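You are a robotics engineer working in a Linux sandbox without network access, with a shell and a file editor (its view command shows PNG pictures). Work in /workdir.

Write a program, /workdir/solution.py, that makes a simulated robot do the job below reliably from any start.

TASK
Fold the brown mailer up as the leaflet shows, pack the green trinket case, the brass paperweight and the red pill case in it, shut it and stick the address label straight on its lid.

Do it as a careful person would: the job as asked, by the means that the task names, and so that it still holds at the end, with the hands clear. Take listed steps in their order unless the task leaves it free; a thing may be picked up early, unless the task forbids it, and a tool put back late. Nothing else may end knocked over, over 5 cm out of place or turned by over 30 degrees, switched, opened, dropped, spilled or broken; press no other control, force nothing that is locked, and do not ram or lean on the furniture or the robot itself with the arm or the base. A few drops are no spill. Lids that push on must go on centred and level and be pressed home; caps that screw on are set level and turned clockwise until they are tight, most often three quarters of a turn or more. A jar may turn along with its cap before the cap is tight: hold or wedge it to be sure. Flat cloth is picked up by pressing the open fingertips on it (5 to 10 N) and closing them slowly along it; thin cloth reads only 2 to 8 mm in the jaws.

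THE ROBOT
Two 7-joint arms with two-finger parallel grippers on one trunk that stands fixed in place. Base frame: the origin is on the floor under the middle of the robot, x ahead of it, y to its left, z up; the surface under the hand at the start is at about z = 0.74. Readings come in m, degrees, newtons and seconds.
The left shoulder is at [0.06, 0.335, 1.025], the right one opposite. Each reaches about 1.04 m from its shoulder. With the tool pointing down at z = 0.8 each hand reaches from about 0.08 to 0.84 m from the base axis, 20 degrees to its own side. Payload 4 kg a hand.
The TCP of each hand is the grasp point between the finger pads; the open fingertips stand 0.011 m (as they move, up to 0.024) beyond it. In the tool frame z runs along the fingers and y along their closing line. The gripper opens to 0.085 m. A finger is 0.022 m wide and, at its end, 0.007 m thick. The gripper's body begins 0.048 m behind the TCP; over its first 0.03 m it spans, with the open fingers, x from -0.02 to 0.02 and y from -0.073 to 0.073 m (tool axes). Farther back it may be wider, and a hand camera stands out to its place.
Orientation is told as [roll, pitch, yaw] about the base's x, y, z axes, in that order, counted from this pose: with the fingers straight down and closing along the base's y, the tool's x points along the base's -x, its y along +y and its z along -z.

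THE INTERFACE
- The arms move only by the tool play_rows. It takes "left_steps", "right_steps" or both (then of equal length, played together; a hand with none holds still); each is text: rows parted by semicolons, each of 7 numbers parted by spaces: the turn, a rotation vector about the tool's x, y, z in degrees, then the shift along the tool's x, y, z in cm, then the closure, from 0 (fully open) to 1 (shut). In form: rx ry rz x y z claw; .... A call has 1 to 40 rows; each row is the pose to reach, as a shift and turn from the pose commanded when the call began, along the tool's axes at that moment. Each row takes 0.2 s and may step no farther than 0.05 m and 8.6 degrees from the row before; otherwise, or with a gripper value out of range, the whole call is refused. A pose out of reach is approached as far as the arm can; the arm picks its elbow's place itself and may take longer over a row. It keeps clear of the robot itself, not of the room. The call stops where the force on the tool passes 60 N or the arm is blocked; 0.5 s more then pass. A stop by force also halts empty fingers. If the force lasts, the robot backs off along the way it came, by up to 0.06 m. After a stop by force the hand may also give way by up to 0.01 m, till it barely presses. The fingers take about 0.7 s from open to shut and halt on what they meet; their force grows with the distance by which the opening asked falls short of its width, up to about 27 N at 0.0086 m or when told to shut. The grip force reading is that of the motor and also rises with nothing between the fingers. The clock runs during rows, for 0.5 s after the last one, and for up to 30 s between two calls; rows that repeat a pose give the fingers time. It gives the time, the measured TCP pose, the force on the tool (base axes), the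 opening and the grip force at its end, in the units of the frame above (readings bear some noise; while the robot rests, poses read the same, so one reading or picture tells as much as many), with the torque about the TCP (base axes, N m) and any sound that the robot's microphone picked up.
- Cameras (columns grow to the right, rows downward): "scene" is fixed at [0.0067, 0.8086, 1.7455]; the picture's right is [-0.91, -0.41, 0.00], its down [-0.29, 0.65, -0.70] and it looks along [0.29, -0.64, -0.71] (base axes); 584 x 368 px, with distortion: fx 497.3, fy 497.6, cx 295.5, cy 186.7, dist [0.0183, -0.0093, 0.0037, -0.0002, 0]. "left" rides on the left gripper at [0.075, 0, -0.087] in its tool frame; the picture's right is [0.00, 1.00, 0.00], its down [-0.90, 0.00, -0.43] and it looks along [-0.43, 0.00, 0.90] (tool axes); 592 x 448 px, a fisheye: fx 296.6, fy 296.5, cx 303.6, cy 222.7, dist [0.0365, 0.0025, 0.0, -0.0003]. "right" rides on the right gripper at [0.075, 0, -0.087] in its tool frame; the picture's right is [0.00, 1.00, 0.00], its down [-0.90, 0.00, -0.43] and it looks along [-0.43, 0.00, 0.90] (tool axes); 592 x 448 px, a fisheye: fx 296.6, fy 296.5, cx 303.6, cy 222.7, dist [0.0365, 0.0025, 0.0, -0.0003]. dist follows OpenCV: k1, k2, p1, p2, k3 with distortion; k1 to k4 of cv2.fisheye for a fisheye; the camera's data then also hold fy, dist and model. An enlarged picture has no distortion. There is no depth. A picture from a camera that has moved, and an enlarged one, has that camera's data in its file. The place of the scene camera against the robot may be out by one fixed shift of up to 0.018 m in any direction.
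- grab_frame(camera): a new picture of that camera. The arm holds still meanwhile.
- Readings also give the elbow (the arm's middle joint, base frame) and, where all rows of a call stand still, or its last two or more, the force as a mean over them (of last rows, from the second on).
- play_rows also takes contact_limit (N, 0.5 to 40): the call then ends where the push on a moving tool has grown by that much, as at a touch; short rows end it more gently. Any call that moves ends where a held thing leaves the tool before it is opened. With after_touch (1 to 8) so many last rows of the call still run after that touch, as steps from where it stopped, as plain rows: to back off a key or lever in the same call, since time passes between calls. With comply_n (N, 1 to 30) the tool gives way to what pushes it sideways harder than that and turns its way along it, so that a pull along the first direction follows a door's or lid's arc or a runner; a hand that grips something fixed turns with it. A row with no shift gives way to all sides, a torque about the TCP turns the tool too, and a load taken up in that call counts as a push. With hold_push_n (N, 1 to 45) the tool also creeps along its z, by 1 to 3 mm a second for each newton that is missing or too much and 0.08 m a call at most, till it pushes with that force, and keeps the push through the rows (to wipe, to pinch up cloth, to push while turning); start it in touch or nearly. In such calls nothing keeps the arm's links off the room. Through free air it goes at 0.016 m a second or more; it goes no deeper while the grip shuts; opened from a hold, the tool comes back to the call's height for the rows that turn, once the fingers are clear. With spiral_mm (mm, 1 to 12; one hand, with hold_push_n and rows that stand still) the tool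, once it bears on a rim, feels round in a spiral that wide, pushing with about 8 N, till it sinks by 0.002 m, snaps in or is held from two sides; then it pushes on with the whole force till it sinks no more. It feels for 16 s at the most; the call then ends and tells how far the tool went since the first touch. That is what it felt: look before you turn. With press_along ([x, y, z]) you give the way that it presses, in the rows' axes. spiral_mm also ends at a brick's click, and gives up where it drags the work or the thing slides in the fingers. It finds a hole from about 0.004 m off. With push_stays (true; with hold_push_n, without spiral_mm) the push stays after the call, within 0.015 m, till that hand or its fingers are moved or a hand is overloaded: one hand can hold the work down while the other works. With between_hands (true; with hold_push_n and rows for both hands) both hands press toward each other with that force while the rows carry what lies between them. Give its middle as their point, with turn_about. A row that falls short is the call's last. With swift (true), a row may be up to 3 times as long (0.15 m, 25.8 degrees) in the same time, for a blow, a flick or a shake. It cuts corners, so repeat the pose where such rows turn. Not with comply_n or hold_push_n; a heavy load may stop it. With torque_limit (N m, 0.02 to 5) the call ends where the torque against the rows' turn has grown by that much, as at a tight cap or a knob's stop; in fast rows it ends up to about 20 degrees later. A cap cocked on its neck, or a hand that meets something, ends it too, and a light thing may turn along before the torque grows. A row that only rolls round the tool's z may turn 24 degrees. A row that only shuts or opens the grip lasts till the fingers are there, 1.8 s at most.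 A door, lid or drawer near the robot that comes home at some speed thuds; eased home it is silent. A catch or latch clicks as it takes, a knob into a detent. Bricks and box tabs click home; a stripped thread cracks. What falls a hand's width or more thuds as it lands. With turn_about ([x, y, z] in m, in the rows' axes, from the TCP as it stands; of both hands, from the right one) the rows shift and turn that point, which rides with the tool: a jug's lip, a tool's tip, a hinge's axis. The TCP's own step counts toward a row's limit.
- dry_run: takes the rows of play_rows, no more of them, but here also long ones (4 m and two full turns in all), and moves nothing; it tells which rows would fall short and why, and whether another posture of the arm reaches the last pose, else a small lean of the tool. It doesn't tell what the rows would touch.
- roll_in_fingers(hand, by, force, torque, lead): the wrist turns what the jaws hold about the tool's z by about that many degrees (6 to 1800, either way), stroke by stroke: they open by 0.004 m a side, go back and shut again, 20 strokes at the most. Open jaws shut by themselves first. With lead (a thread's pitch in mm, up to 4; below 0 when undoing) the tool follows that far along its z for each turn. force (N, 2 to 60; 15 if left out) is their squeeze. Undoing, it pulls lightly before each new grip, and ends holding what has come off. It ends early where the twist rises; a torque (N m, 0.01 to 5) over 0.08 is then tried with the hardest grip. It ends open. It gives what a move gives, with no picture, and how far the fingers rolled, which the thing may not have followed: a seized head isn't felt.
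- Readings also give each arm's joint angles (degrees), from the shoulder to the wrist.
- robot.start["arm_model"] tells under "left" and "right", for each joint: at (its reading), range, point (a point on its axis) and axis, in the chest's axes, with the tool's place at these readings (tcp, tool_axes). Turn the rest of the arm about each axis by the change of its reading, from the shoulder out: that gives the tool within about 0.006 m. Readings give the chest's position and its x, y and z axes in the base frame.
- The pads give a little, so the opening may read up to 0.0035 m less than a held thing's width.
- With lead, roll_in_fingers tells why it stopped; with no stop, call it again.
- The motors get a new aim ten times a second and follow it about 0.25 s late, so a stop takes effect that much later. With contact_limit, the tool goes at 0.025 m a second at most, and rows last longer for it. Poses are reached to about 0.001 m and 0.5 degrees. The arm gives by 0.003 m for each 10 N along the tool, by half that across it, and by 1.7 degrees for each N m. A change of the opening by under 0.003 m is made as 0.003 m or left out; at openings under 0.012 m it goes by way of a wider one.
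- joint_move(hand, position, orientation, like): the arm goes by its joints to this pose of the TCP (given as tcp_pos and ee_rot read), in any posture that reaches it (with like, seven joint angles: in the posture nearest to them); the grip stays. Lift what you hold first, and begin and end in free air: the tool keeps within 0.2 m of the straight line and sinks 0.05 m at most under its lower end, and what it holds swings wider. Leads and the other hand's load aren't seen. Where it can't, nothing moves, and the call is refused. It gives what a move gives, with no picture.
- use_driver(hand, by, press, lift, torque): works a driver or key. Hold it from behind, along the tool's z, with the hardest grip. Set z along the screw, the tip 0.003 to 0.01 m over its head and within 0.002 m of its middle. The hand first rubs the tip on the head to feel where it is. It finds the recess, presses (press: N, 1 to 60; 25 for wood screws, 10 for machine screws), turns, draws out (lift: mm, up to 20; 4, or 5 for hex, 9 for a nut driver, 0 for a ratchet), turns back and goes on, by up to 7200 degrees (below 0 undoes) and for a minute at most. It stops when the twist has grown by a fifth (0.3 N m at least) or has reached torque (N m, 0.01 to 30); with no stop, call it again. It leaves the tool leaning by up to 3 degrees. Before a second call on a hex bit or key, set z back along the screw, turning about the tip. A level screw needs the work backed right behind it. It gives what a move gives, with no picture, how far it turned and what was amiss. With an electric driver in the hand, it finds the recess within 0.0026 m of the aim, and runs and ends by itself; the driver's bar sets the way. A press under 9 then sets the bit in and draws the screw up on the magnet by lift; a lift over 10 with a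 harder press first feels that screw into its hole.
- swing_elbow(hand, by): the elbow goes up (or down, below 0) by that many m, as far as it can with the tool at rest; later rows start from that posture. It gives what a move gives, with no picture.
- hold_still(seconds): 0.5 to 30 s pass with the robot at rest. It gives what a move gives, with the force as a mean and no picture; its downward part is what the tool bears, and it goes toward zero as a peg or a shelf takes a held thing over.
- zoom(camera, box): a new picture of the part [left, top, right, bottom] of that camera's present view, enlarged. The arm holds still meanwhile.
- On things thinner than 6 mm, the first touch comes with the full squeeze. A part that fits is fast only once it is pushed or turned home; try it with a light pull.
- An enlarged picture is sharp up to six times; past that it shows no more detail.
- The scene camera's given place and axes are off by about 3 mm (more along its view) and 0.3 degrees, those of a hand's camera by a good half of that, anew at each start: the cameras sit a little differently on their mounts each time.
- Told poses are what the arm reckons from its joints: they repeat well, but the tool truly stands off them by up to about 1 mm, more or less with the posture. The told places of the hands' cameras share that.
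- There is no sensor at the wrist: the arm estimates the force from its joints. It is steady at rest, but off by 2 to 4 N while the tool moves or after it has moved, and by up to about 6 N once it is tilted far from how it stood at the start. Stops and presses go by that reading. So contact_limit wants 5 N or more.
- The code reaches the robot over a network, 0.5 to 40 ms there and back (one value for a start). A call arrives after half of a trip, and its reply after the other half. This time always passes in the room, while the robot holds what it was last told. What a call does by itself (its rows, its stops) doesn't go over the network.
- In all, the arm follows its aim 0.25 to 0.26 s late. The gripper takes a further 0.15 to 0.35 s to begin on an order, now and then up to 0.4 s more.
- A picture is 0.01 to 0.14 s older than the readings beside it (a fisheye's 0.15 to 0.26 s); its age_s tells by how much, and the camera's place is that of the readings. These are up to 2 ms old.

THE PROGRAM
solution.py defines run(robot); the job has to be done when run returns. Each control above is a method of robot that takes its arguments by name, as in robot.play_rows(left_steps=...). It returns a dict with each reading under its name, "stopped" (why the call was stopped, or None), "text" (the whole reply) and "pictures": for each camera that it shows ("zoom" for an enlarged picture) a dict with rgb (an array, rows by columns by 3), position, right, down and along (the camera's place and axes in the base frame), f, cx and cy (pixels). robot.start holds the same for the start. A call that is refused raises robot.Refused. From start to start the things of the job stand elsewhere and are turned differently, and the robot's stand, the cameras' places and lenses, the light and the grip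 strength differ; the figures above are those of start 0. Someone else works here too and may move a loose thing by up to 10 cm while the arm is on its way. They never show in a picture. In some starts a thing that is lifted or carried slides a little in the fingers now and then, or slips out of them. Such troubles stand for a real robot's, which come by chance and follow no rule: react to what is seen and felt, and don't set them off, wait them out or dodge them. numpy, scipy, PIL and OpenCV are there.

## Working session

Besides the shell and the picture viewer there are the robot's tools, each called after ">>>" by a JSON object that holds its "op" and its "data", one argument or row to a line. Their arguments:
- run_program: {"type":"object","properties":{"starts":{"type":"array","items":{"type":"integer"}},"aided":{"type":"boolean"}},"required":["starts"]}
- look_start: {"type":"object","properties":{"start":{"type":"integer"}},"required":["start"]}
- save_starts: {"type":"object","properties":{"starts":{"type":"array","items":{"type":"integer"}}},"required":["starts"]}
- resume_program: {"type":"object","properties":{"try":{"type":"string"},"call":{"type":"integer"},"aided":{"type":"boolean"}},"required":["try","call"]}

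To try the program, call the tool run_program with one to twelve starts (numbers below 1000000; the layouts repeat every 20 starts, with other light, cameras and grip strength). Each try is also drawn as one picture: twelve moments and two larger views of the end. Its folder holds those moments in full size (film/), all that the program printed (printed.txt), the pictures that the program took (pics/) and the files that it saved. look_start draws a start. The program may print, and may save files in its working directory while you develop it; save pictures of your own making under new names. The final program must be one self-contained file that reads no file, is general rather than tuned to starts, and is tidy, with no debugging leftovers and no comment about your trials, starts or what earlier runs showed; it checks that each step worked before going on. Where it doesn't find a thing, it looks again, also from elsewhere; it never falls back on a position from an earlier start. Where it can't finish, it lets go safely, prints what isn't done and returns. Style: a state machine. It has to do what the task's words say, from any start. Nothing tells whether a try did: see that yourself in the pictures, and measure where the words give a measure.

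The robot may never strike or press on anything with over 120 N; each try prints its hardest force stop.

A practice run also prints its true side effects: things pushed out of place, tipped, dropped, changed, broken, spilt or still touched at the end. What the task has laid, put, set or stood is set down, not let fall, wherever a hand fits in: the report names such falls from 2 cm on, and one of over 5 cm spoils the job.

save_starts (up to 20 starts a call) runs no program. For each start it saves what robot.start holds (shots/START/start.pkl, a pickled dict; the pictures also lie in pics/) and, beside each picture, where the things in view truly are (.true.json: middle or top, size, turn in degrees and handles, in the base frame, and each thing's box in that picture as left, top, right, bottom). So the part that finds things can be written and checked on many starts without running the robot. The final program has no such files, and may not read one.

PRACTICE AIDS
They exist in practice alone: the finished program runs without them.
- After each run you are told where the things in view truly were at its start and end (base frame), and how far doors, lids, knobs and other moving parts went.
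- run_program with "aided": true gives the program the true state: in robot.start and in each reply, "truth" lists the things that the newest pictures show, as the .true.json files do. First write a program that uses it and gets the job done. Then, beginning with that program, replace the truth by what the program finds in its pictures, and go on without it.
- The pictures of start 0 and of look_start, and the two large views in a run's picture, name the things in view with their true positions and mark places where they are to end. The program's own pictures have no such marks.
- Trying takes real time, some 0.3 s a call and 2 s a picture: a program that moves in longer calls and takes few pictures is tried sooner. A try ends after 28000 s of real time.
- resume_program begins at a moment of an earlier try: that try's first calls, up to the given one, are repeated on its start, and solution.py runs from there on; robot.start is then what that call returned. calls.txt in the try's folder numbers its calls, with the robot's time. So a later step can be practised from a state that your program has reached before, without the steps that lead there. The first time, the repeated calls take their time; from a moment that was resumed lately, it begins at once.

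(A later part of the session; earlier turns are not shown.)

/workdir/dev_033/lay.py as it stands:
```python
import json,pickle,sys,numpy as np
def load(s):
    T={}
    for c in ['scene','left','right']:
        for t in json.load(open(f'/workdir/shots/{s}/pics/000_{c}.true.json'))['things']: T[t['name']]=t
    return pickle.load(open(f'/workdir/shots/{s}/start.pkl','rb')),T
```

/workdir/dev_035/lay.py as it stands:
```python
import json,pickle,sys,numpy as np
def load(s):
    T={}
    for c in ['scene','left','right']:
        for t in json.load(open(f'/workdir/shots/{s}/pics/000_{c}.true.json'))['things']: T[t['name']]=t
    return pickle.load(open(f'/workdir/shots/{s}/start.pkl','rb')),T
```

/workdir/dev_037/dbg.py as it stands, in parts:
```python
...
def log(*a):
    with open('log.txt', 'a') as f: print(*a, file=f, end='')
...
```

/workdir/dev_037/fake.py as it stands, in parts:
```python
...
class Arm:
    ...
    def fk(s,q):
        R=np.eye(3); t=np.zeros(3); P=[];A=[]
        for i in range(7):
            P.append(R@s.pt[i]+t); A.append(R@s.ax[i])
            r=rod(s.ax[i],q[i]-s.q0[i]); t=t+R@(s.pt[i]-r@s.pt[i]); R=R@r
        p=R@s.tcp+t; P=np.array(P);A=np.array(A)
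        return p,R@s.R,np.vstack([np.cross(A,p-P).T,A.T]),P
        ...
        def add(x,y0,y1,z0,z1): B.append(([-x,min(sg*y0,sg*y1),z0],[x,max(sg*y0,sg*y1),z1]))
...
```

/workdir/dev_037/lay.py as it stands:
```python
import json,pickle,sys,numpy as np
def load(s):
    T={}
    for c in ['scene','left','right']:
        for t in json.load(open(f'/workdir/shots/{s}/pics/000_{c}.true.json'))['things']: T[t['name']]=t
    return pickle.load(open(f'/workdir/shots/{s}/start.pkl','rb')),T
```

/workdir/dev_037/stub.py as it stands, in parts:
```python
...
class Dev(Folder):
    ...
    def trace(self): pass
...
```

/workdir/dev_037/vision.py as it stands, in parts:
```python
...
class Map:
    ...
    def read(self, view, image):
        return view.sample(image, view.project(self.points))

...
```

View /workdir/runs/037_start55/film.png

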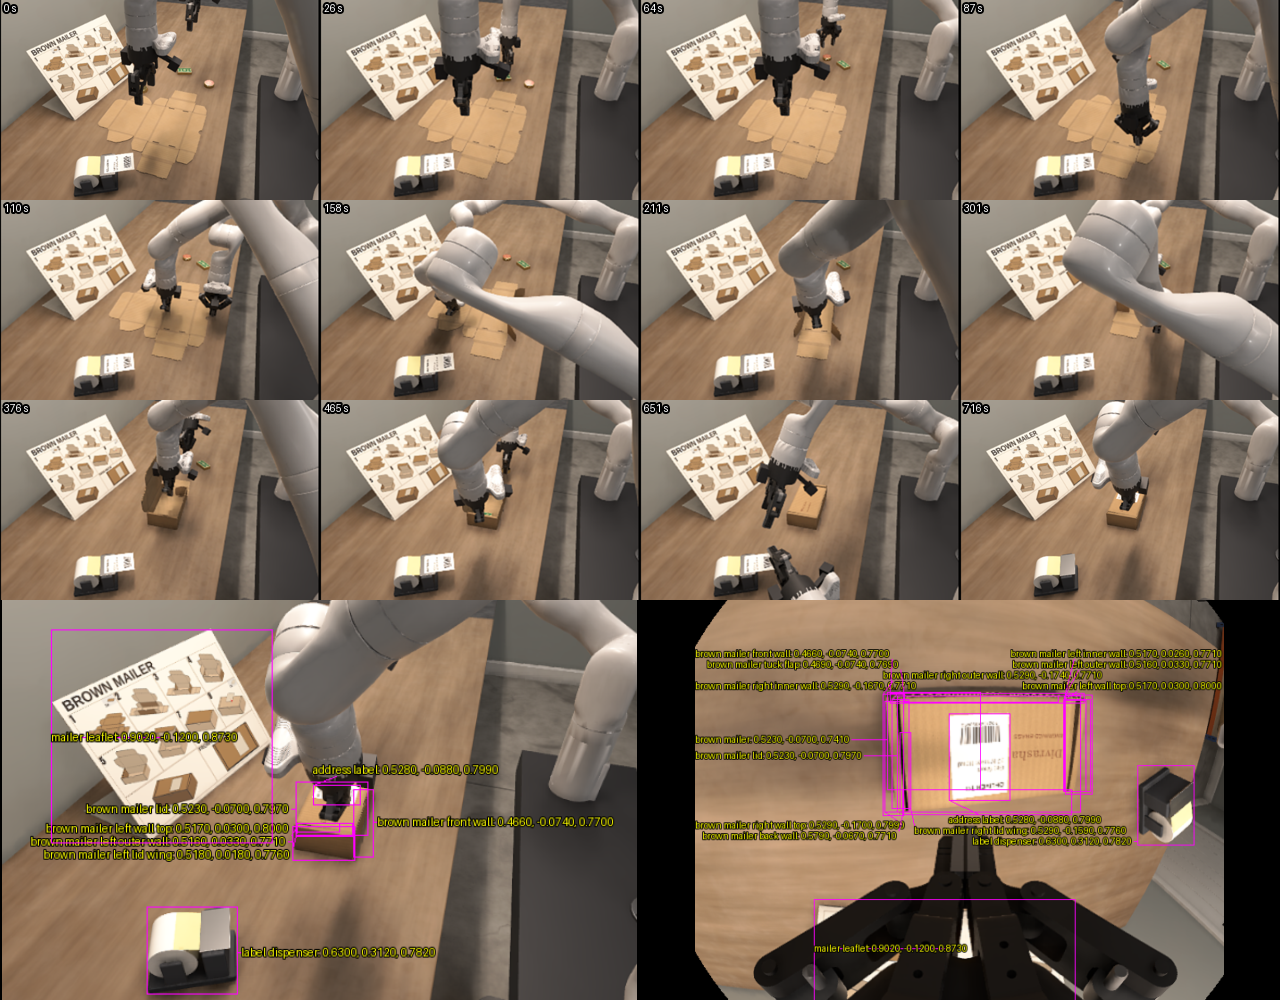

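```bash
cd /workdir; grep -l "leant" runs/03[3-7]*/log.txt; awk '$1>=413 && $1<=442 && $2!="hold"' runs/037_start45/trace.txt | sed -E 's/ F\[[^]]*\] w[0-9.]+//g' | cut -c1-150; for s in 037_start44 036_start3 035_start5 035_start24; do echo $s; n=$(grep -o "^18take_l #[0-9]*" runs/$s/log.txt | head -1 | sed 's/.*#//'); awk -v n=$n '$1>=n-3 && $1<=n+22 && $2!="hold"' runs/$s/trace.txt | sed -E 's/ F\[[^]]*\] w[0-9.]+//g; s/ l\[.* r\[/ r[/' | cut -c1-150 | sed -n '1,3p;8,9p'; done
```

```text
runs/037_start45/log.txt
413 play t643 l[485 120 901] q-28,45,-64,104,27,42,115 r[ 511 -270  901] q-49,69,-91,96,50,72,121
417 play t655 l[459 257 980] q-31,35,-65,93,29,77,126 r[357 167 926] q10,122,-107,137,175,83,38
421 play t657 l[459 258 981] q-31,35,-65,93,29,77,126 r[337 126 939] q6,108,-94,145,175,88,20
422 play t658 l[ 465  259 1056] q-31,32,-67,82,25,89,129 r[338 126 939] q6,108,-94,145,175,88,20
423 play t661 l[ 465  259 1056] q-31,32,-67,82,25,89,129 r[ 355  107 1012] q0,93,-104,145,158,84,14
424 play t663 l[ 465  279 1056] q-34,31,-67,82,25,89,132 r[ 355  107 1012] q0,93,-104,145,158,84,14
425 play t668 l[ 465  279 1056] q-34,31,-67,82,25,89,132 r[ 458 -290 1074] q-87,53,-74,120,137,-45,33
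426 join t676 l[ 465  279 1056] q-34,31,-67,82,25,89,132 r[ 470 -270 1092] q-25,20,-48,80,15,86,157
427 play t678 l[463 152 975] q-52,32,-78,120,18,24,129 r[ 497 -302  975] q-65,40,-70,106,3,46,172
431 play t692 l[456 268 987] q-30,33,-62,92,28,79,128 r[344 198 923] q19,79,-61,133,5,-85,152
434 play t694 l[456 268 987] q-30,33,-62,92,28,79,128 r[344 199 823] q20,92,-50,127,20,-88,151
437 play t699 l[456 268 987] q-30,33,-62,92,28,79,128 r[361 235 818] q22,91,-52,120,18,-82,149
438 play t701 l[456 268 987] q-30,33,-62,92,28,79,128 r[357 234 866] q18,80,-62,124,-2,-69,143
439 play t702 l[456 268 987] q-30,33,-62,92,28,79,128 r[345 231 916] q18,73,-67,127,-10,-69,144
442 play t708 l[550 -12 960] q2,49,-59,71,33,68,121 r[ 491 -130  893] q-54,78,-67,136,19,-23,138
037_start44
397 play t626 r[ 496 -289  902] q-52,55,-75,99,33,60,135
401 play t634 r[323 301 922] q27,68,-48,117,16,-61,131
404 play t637 r[323 300 822] q29,81,-42,111,26,-66,131
416 play t653 r[ 480 -148  856] q-48,71,-46,138,50,-38,109
420 play t657 r[ 478 -150  822] q-48,79,-43,137,51,-40,108
036_start3
546 play t898 r[ 513 -267  902] q-47,58,-77,95,35,63,134
550 play t908 r[447 206 924] q-6,77,-68,106,40,-13,130
553 play t911 r[446 206 824] q-5,90,-63,103,49,-17,133
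565 play t926 r[ 489 -128  856] q-50,78,-56,134,41,-27,120
569 play t930 r[ 483 -126  826] q-47,79,-52,134,40,-29,124
035_start5
405 play t637 r[ 510 -266  901] q9,33,26,99,138,-66,21
409 play t646 r[352 197 922] q40,54,-11,132,25,-83,101
412 play t648 r[353 197 822] q42,71,-9,125,26,-93,105
424 play t663 r[ 496 -128  854] q-12,59,2,128,78,-78,70
428 play t666 r[ 492 -128  830] q-13,67,0,128,75,-83,76
035_start24
380 play t626 r[ 499 -287  902] q-51,55,-75,98,33,60,136
384 play t636 r[333 299 920] q16,74,-57,111,31,-40,131
387 play t638 r[333 298 820] q17,87,-52,106,40,-44,133
399 play t654 r[ 485 -149  855] q-62,92,-68,127,59,-3,109
403 play t658 r[ 480 -151  829] q-64,99,-63,127,63,-6,112
```

```bash
cd /workdir; cat > /tmp/elb.py <<'E'
import sys,glob,re,numpy as np
sys.path.insert(0,'/workdir/dev')
from fake import Arm
from lay import load
st,_=load(0); A={h:Arm(st['arm_model'][h]) for h in ('left','right')}
res={}
for d in sorted(glob.glob('/workdir/runs/03[567]*')):
    steps=[(int(m.group(2)),int(m.group(1))) for m in re.finditer(r'^(\d+)[a-z_]+ #(\d+)',open(d+'/log.txt').read(),re.M)]
    for l in open(d+'/trace.txt'):
        n=int(l.split()[0]); s=max([x for x in steps if x[0]<n],default=(0,0))[1]
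        for h,q in zip(A,re.findall(r'q([-0-9,]+)',l)):
            q=np.array(q.split(','),float); p,R,J,P=A[h].fk(np.radians(q))
            m=np.degrees(np.minimum(np.radians(q)-A[h].lim[:,0],A[h].lim[:,1]-np.radians(q)))
            res.setdefault((s,h),[]).append((P[3,2]*1000-740,P[5,2]*1000-740,m.min(),m.argmin()+1,d[-10:].replace('start',''),n,q))
for (s,h),v in sorted(res.items()):
    lo=min(v,key=lambda r:r[0]); mm=min(v,key=lambda r:r[2])
    if lo[0]<330 or mm[2]<3: print(s,h[0],'elbow %.0f %s#%d %s'%(lo[0],lo[4],lo[5],np.int32(lo[6])),'wrist %.0f'%min(r[1] for r in v),'margin %.0f j%d %s'%(mm[2],mm[3],mm[4]))
E
python3 /tmp/elb.py; for d in runs/03[567]*; do n=$(grep -o "^18take_l #[0-9]*" $d/log.txt | head -1 | sed 's/.*#//'); [ -z "$n" ] && continue; m=$(grep -o "^19stick_ #[0-9]*" $d/log.txt | head -1 | sed 's/.*#//'); echo -n "${d:5:3}_${d:14} "; awk -v n=$n -v m=$m '($1==n||$1==n+4||$1==m+9)' $d/trace.txt | grep -o "q[-0-9,]*" | awk 'NR%2==1' | tr '\n' ' '; echo; done
```

```text
1 l elbow 563 35_30#82 [  6  49 -22  94  21  48  64] wrist 327 margin -1 j7 35_77
2 r elbow 474 37_45#108 [-22  64 -67 106  58  44 117] wrist 329 margin 0 j7 036_3
4 l elbow 427 35_33#148 [-25  71 -56 114  48   8 130] wrist 236 margin 3 j7 36_10
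4 r elbow 140 35_35#122 [-52 111 -91  79  22  73 106] wrist 123 margin 14 j6 036_3
5 r elbow 434 036_3#171 [-44  70 -62  76  62  70 117] wrist 330 margin 0 j7 036_3
6 r elbow 240 37_45#176 [-46  97 -91  90  60  64 148] wrist 248 margin -1 j7 37_56
7 l elbow 328 35_24#176 [-26  85 -78  82  50  44 140] wrist 250 margin 9 j4 36_16
8 l elbow 298 37_44#215 [-43  89 -74 103  53  34 142] wrist 219 margin 6 j7 35_22
9 l elbow 636 37_47#214 [ -6  34 -38 104  -3  36 134] wrist 438 margin 1 j7 35_27
10 l elbow 540 37_47#230 [ 19  53 -26  86  19  37 128] wrist 323 margin 0 j7 036_4
10 r elbow 211 37_45#267 [-54 101 -92  84  54  70 162] wrist 219 margin 3 j4 37_44
11 l elbow 632 37_47#259 [-18  35 -43 105  -1  39 140] wrist 437 margin 0 j7 036_3
12 l elbow 640 37_47#303 [-22  33 -44 104  -2  43 142] wrist 458 margin 0 j7 036_7
13 l elbow 640 37_47#325 [-22  33 -44 104  -2  43 142] wrist 458 margin -1 j7 036_4
14 l elbow 601 35_29#343 [ 60  41  20 106   7  22 125] wrist 346 margin -1 j7 35_27
14 r elbow 225 35_77#351 [ -41   99 -100   86   52   64  149] wrist 274 margin 5 j7 036_3
16 l elbow 454 35_22#361 [ 78  66  23 104 106  66 -86] wrist 160 margin 0 j4 036_7
16 r elbow 140 37_45#386 [-55 111 -83  83  20  62  98] wrist 93 margin 14 j6 37_47
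18 l elbow 93 036_4#567 [-140  118  -72  128   46   52  169] wrist 118 margin -1 j7 35_32
18 r elbow 67 37_45#417 [  10  122 -107  137  175   83   38] wrist 118 margin 0 j5 37_45
19 l elbow 167 36_10#519 [-35 107 -65 126  32 -32 143] wrist 124 margin 6 j4 35_32
19 r elbow 160 35_24#406 [-74 108 -69 127  65   9 114] wrist 135 margin 6 j4 37_44
035_22 q-140,116,-78,119,39,63,173 q10,80,-56,131,-9,-87,126 
035_24 q-55,28,-63,99,24,75,130 q4,50,-58,69,34,69,121 
035_27 q-23,36,-58,87,37,65,126 q2,50,-58,69,33,69,123 
035_29 q-84,114,-86,98,36,40,172 q8,76,-57,131,-14,-81,130 
035_30 q-18,38,-56,84,38,63,127 q3,50,-57,69,32,68,123 
035_32 q-59,115,-99,74,35,67,176 q-3,85,-50,133,15,-80,123 
035_33 q-82,114,-92,85,33,61,176 q12,82,-53,131,-5,-94,120 
035_35 q-32,34,-61,91,33,69,127 q2,50,-59,70,34,68,122 
035_38 q-78,96,-56,126,58,-26,142 q9,80,-55,132,-8,-88,125 
035_5 q-31,34,-64,92,28,79,127 q2,51,-59,69,34,70,123 
035_77 q-116,116,-79,118,38,66,173 q-4,88,-53,133,13,-80,128 
036_10 q-67,100,-59,126,49,-24,153 q-29,107,-68,123,29,-33,143 
036_15 q-95,110,-65,129,65,3,146 q-29,102,-64,122,35,-33,134 
036_3 q-22,31,-42,85,20,76,138 q6,44,-46,72,22,63,127 
036_4 q-144,116,-74,124,41,60,172 q-24,103,-64,122,34,-37,134 
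036_7 q-72,99,-54,131,52,-29,153 q-31,105,-68,118,34,-24,136 
037_41 q-114,114,-72,125,44,36,168 q-8,90,-60,133,8,-74,131 
037_44 q-54,27,-62,100,23,74,131 q5,50,-58,69,33,68,121 
037_45 q2,49,-59,71,33,68,121 
037_46 q-85,114,-81,108,38,37,171 q5,79,-57,133,-10,-85,126 
037_47 q-68,93,-48,131,61,-36,142 q-28,94,-68,117,20,-18,109 
037_50 q-64,94,-54,125,59,-30,140 q-27,92,-67,117,20,-19,107 
037_55 q-95,110,-65,129,64,4,147 q-28,94,-68,118,15,-21,113 
037_56 q-91,113,-74,120,46,21,163 q-28,96,-70,118,10,-20,120 
```

```bash
cd /workdir; cat > /tmp/flip.py <<'E'
import sys,glob,re,numpy as np
sys.path.insert(0,'/workdir/dev')
from fake import Arm
from lay import load
import pickle
st,_=load(0); A={h:Arm(st['arm_model'][h]) for h in ('left','right')}
res={}; clr={}
for d in sorted(glob.glob('/workdir/runs/'+sys.argv[1]+'*')):
    txt=open(d+'/log.txt').read(); edge=float(re.search(r'edge ([0-9.]+)',txt).group(1))
    steps=[(int(m.group(2)),int(m.group(1))) for m in re.finditer(r'^(\d+)[a-z_]+ #(\d+)',txt,re.M)]
    name=d.split('/')[-1].replace('start','')[1:]
    for l in open(d+'/trace.txt'):
        n=int(l.split()[0]); s=max([x for x in steps if x[0]<n],default=(0,0))[1]
        for h,q in zip(A,re.findall(r'q([-0-9,]+)',l)):
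            q=np.array(q.split(','),float); p,R,J,P=A[h].fk(np.radians(q)); P=P*1000
            S=np.vstack([np.linspace(P[1],P[3],15),np.linspace(P[3],P[5],12)])
            c=np.hypot(np.maximum(0,edge-S[:,0]),np.maximum(0,S[:,2]-740)).min()-50
            if c<clr.get((s,h),(75,))[0]: clr[s,h]=(c,name,n,np.int32(q))
            if s and s<18 and (q[5]<-5 or abs(q[4])>110): res.setdefault((h[0],name),set()).add(s)
for k,v in sorted(res.items()): print(k[0],k[1],sorted(v),end='; ')
print()
for k,v in sorted(clr.items()): print(k,'%.0f'%v[0],*v[1:])
E
python3 /tmp/flip.py '03[567]'
```

```text
l 35_24 [7]; l 35_27 [7, 16]; l 35_29 [7]; l 35_30 [7]; l 35_32 [7, 16]; l 35_33 [7]; l 35_35 [7, 16]; l 35_38 [7]; l 35_5 [7, 16]; l 35_77 [7, 16]; l 36_10 [7, 16]; l 36_15 [7, 16]; l 36_16 [7]; l 36_3 [4, 7, 16]; l 36_4 [7]; l 36_7 [7, 16]; l 37_41 [7, 16]; l 37_44 [7]; l 37_45 [7]; l 37_46 [7, 16]; l 37_47 [7, 16]; l 37_50 [7, 16]; l 37_55 [7, 16]; l 37_56 [7, 16]; r 35_22 [10]; r 35_24 [10]; r 35_27 [10, 13, 14, 15, 16, 17]; r 35_29 [10, 13, 14, 15, 16, 17]; r 35_30 [10]; r 35_32 [10]; r 35_33 [10]; r 35_35 [10]; r 35_38 [10]; r 35_5 [10, 13, 14, 15, 16, 17]; r 35_77 [10]; r 36_10 [10]; r 36_15 [10]; r 36_16 [10]; r 36_3 [10, 13]; r 36_4 [10]; r 36_7 [10]; r 37_41 [10]; r 37_44 [10, 13]; r 37_45 [10]; r 37_46 [10]; r 37_47 [10, 13, 14, 15, 16, 17]; r 37_50 [10]; r 37_55 [10]; r 37_56 [10, 13]; 
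(4, 'right') 73 36_4 174 [-51  97 -68  66  -6  82 113]
(16, 'right') 43 37_44 382 [-55 100 -66  85   0  60 115]
(18, 'left') 66 35_32 417 [-56 115 -98  76  36  62 175]
(18, 'right') 17 37_45 417 [  10  122 -107  137  175   83   38]
(19, 'left') 75 36_15 539 [-29 103 -64 122  35 -33 134]
```

```bash
cd /workdir; ls; ls dev; wc -l dev/*.py
```

```text
dev
dev_033
dev_035
dev_037
m_scene.png
pics
runs
shots
solution.py
start0
v.png
v1.png
F
L
Q.py
base.py
build.py
cam.py
dbg.py
e1.py
ed.py
fake.py
fold.py
fold_old.py
hooks.py
job.py
lay.py
main.py
mont.py
motion.py
plan.py
plot_lay.py
shapes.py
stub.py
stub_old.py
sweep.py
t1.py
t2.py
t3.py
t4.py
t5.py
t6.py
tables.pkl
tr.py
vision.py
vt.py
    11 dev/Q.py
    13 dev/base.py
    10 dev/build.py
    20 dev/cam.py
    37 dev/dbg.py
    49 dev/e1.py
     8 dev/ed.py
   158 dev/fake.py
   457 dev/fold.py
   457 dev/fold_old.py
   130 dev/hooks.py
   861 dev/job.py
     6 dev/lay.py
    24 dev/main.py
    17 dev/mont.py
   224 dev/motion.py
   137 dev/plan.py
    21 dev/plot_lay.py
   127 dev/shapes.py
    60 dev/stub.py
    60 dev/stub_old.py
    17 dev/sweep.py
    13 dev/t1.py
    14 dev/t2.py
    16 dev/t3.py
    15 dev/t4.py
    23 dev/t5.py
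    31 dev/t6.py
    22 dev/tr.py
   386 dev/vision.py
    42 dev/vt.py
  3466 total
```

```bash
cd /workdir; cat dev/motion.py
```

```text
import math
import re
import cv2
import numpy as np
from scipy.spatial.transform import Rotation

HANDS = ("left", "right")
FULL_OPEN = 85.0
TOOL_DOWN = np.diag([-1.0, 1.0, -1.0])
X, Y, Z = np.eye(3)
SHOULDER = {"left": np.array([60.0, 335.0, 1025.0]), "right": np.array([60.0, -335.0, 1025.0])}
WRIST_LENGTH, NEAREST_WRIST = 310.0, 275.0


def vec(*values):
    return np.array(values, float)


def unit(v):
    v = np.asarray(v, float)
    return v / np.linalg.norm(v)


def turn(axis, degrees):
    return cv2.Rodrigues(unit(axis) * math.radians(degrees))[0]


def rotvec(matrix):
    return Rotation.from_matrix(matrix).as_rotvec(degrees=True)


def sin(degrees):
    return math.sin(math.radians(degrees))


def cos(degrees):
    return math.cos(math.radians(degrees))


def wrap(degrees, period=360.0):
    return (degrees + period / 2) % period - period / 2


def aim(fingers, camera_side):
    z = unit(fingers)
    x = unit(np.asarray(camera_side, float) - np.dot(camera_side, z) * z)
    return np.column_stack([x, np.cross(z, x), z])


def finger_reach(opening):
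    return math.sqrt(57.5 ** 2 - (opening / 2 - 5.5) ** 2) - 33.2


class Pose:
    """A hand: the point between its fingertips (mm), its axes and its opening (mm)."""

    def __init__(self, tip, axes, opening=0.0):
        self.tip, self.axes, self.opening = np.array(tip, float), np.array(axes, float), float(opening)

    @property
    def tcp(self):
        return self.tip - self.axes[:, 2] * finger_reach(max(self.opening, 0.0))

    def moved(self, shift):
        return Pose(self.tip + shift, self.axes, self.opening)

    def opened(self, opening):
        return Pose(self.tip, self.axes, opening)

    def back(self, distance):
        return self.moved(-distance * self.axes[:, 2])

    def turned(self, point, axis, degrees):
        r = turn(axis, degrees)
        return Pose(point + r @ (self.tip - point), r @ self.axes, self.opening)

    def toward(self, other, share):
        r = Rotation.from_rotvec(rotvec(other.axes @ self.axes.T) * share, degrees=True).as_matrix()
        return Pose(self.tip + share * (other.tip - self.tip), r @ self.axes,
                    self.opening + share * (other.opening - self.opening))


class Frame:
    def __init__(self, origin, yaw):
        self.origin, self.yaw, self.axes = np.array(origin, float), float(yaw), turn(Z, yaw)

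    def point(self, *p):
        return self.origin + self.axes @ np.ravel(p)

    def local(self, point):
        return (np.asarray(point) - self.origin) @ self.axes

    def pose(self, pose):
        return Pose(self.point(pose.tip), self.axes @ pose.axes, pose.opening)

    def local_pose(self, pose):
        return Pose(self.local(pose.tip), self.axes.T @ pose.axes, pose.opening)


def wrist_offset(hand, pose):
    return pose.tcp - WRIST_LENGTH * pose.axes[:, 2] - SHOULDER[hand]


def oriented(hand, tip, fingers, inward, opening=0.0):
    """The pose whose camera is turned by `inward` from its own shoulder toward the other arm; the wrist allows 0 to 300."""
    home = unit((SHOULDER[hand] - tip) * (1, 1, 0))
    camera = turn(Z, inward if hand == "left" else -inward) @ home
    halfway = unit(unit(fingers) - Z)
    return Pose(tip, aim(fingers, camera - 2 * (camera @ halfway) * halfway), opening)


def inwardness(hand, pose):
    plain = oriented(hand, pose.tip, pose.axes[:, 2], 0).axes
    roll = math.degrees(math.atan2(pose.axes[:, 0] @ plain[:, 1], pose.axes[:, 0] @ plain[:, 0]))
    return wrap((-roll if hand == "left" else roll) - 120) + 120


class Arms:
    def __init__(self, robot):
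        self.robot = robot
        self.reading = robot.start
        self.clicks = 0
        self.command = {hand: self.measured(hand) for hand in HANDS}

    def measured(self, hand, opening=None):
        r = self.reading
        axes = Rotation.from_euler("xyz", r[hand + "_ee_rot"], degrees=True).as_matrix() @ TOOL_DOWN
        if opening is None:
            opening = min(self.width(hand), FULL_OPEN)
        return Pose(np.array(r[hand + "_tcp_pos"]) * 1000 + axes[:, 2] * finger_reach(opening), axes, opening)

    def width(self, hand):
        return self.reading[hand + "_gripper_width"] * 1000

    def force(self, hand):
        return np.array(self.reading[hand + "_force"], float)

    def resync(self, hand):
        self.command[hand] = self.measured(hand, self.command[hand].opening)

    def jump(self, hand, pose, like=None):
        pose = pose.opened(self.command[hand].opening)
        angles = Rotation.from_matrix(pose.axes @ TOOL_DOWN).as_euler("xyz", degrees=True)
        extra = {} if like is None else {"like": [float(a) for a in like]}
        self.reading = self.robot.joint_move(hand=hand, position=(pose.tcp / 1000).tolist(),
                                             orientation=angles.tolist(), **extra)
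        self.command[hand] = pose

    @staticmethod
    def text(start, rows):
        out = []
        for row in rows:
            shift = (row.tcp - start.tcp) @ start.axes / 10
            claw = min(1.0, max(0.0, 1 - row.opening / FULL_OPEN))
            out.append(" ".join("%.4f" % v for v in (*rotvec(start.axes.T @ row.axes), *shift, claw)))
        return "; ".join(out)

    def rows(self, paths, speed, spin):
        count = max(len(p) for p in paths.values())
        paths = {h: [self.command[h]] + list(p) + [p[-1]] * (count - len(p)) for h, p in paths.items()}
        rows = {h: [] for h in paths}
        for i in range(count):
            steps = 1
            for p in paths.values():
                a, b = p[i], p[i + 1]
                steps = max(steps, np.linalg.norm(b.tip - a.tip) / (0.2 * speed),
                            np.linalg.norm(b.tcp - a.tcp) / 42,
                            np.linalg.norm(rotvec(b.axes @ a.axes.T)) / (0.2 * spin),
                            abs(b.opening - a.opening) / 25)
            steps = math.ceil(steps - 1e-6)
            for h, p in paths.items():
                rows[h] += [p[i].toward(p[i + 1], (k + 1) / steps) for k in range(steps)]
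        return rows

    def go(self, paths, speed=150.0, spin=42.0, carrying=False, **options):
        """Plays the paths together; returns why they ended early, or None."""
        rows = self.rows({h: p if isinstance(p, list) else [p] for h, p in paths.items()}, speed, spin)
        done, total = 0, len(next(iter(rows.values())))
        while done < total:
            batch = {h: r[done:done + 40] for h, r in rows.items()}
            steps = {h + "_steps": self.text(self.command[h], r) for h, r in batch.items()}
            self.reading = self.robot.play_rows(**steps, **options)
            text = self.reading["text"]
            self.clicks += sum(line.count("click") for line in text.split("\n") if line.startswith("heard"))
            halted = self.reading["stopped"]
            self.command.update({h: r[-1] for h, r in batch.items()})
            done += 40
            for h in batch:
                if h + " hand out of reach" in text and not halted:
                    goal = self.command[h]
                    self.resync(h)
                    turned = np.linalg.norm(rotvec(goal.axes @ self.command[h].axes.T))
                    if max(np.linalg.norm(goal.tip - self.command[h].tip), 2 * turned) > 6 + speed / 10:
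                        return "out of reach"
            if halted:
                row = re.search(r"stopped in row (\d+)", text)
                row = int(row.group(1)) if row else 40
                left_over = {h: rows[h][done - 41 + row:] if h in rows else [self.command[h]] for h in HANDS}
                for h in HANDS:
                    self.command[h] = self.measured(h, left_over[h][0].opening if left_over[h] else self.command[h].opening)
                if carrying or "left the tool" not in text:
                    return halted
                rows = self.rows(left_over, 200.0, 42.0)
                done, total = 0, len(rows["left"])
        return None

    def detour(self, hand, goal):
        """Poses on the way to `goal`. The camera swings round on the inner side, and the wrist keeps off its shoulder."""
        start = self.command[hand]
        ends = np.array([[*p.tip, *p.axes[:, 2], inwardness(hand, p), p.opening] for p in (start, goal)])
        poses = []
        for row in np.linspace(*ends, 9)[1:-1]:
            pose = oriented(hand, row[:3], row[3:6], *row[6:])
            wrist = wrist_offset(hand, pose)
            need = math.sqrt(max(0.0, NEAREST_WRIST ** 2 - wrist[1] ** 2 - wrist[2] ** 2))
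            poses.append(pose.moved(X * (max(0.0, need - wrist[0]) if need else 0.0)))
        return poses + [goal]

    def wait(self, seconds):
        self.reading = self.robot.hold_still(seconds=seconds)

    def lag(self, hand):
        """How far the hand stands off its commanded place, which tells what pushes it."""
        return self.measured(hand).tcp - self.command[hand].tcp
```

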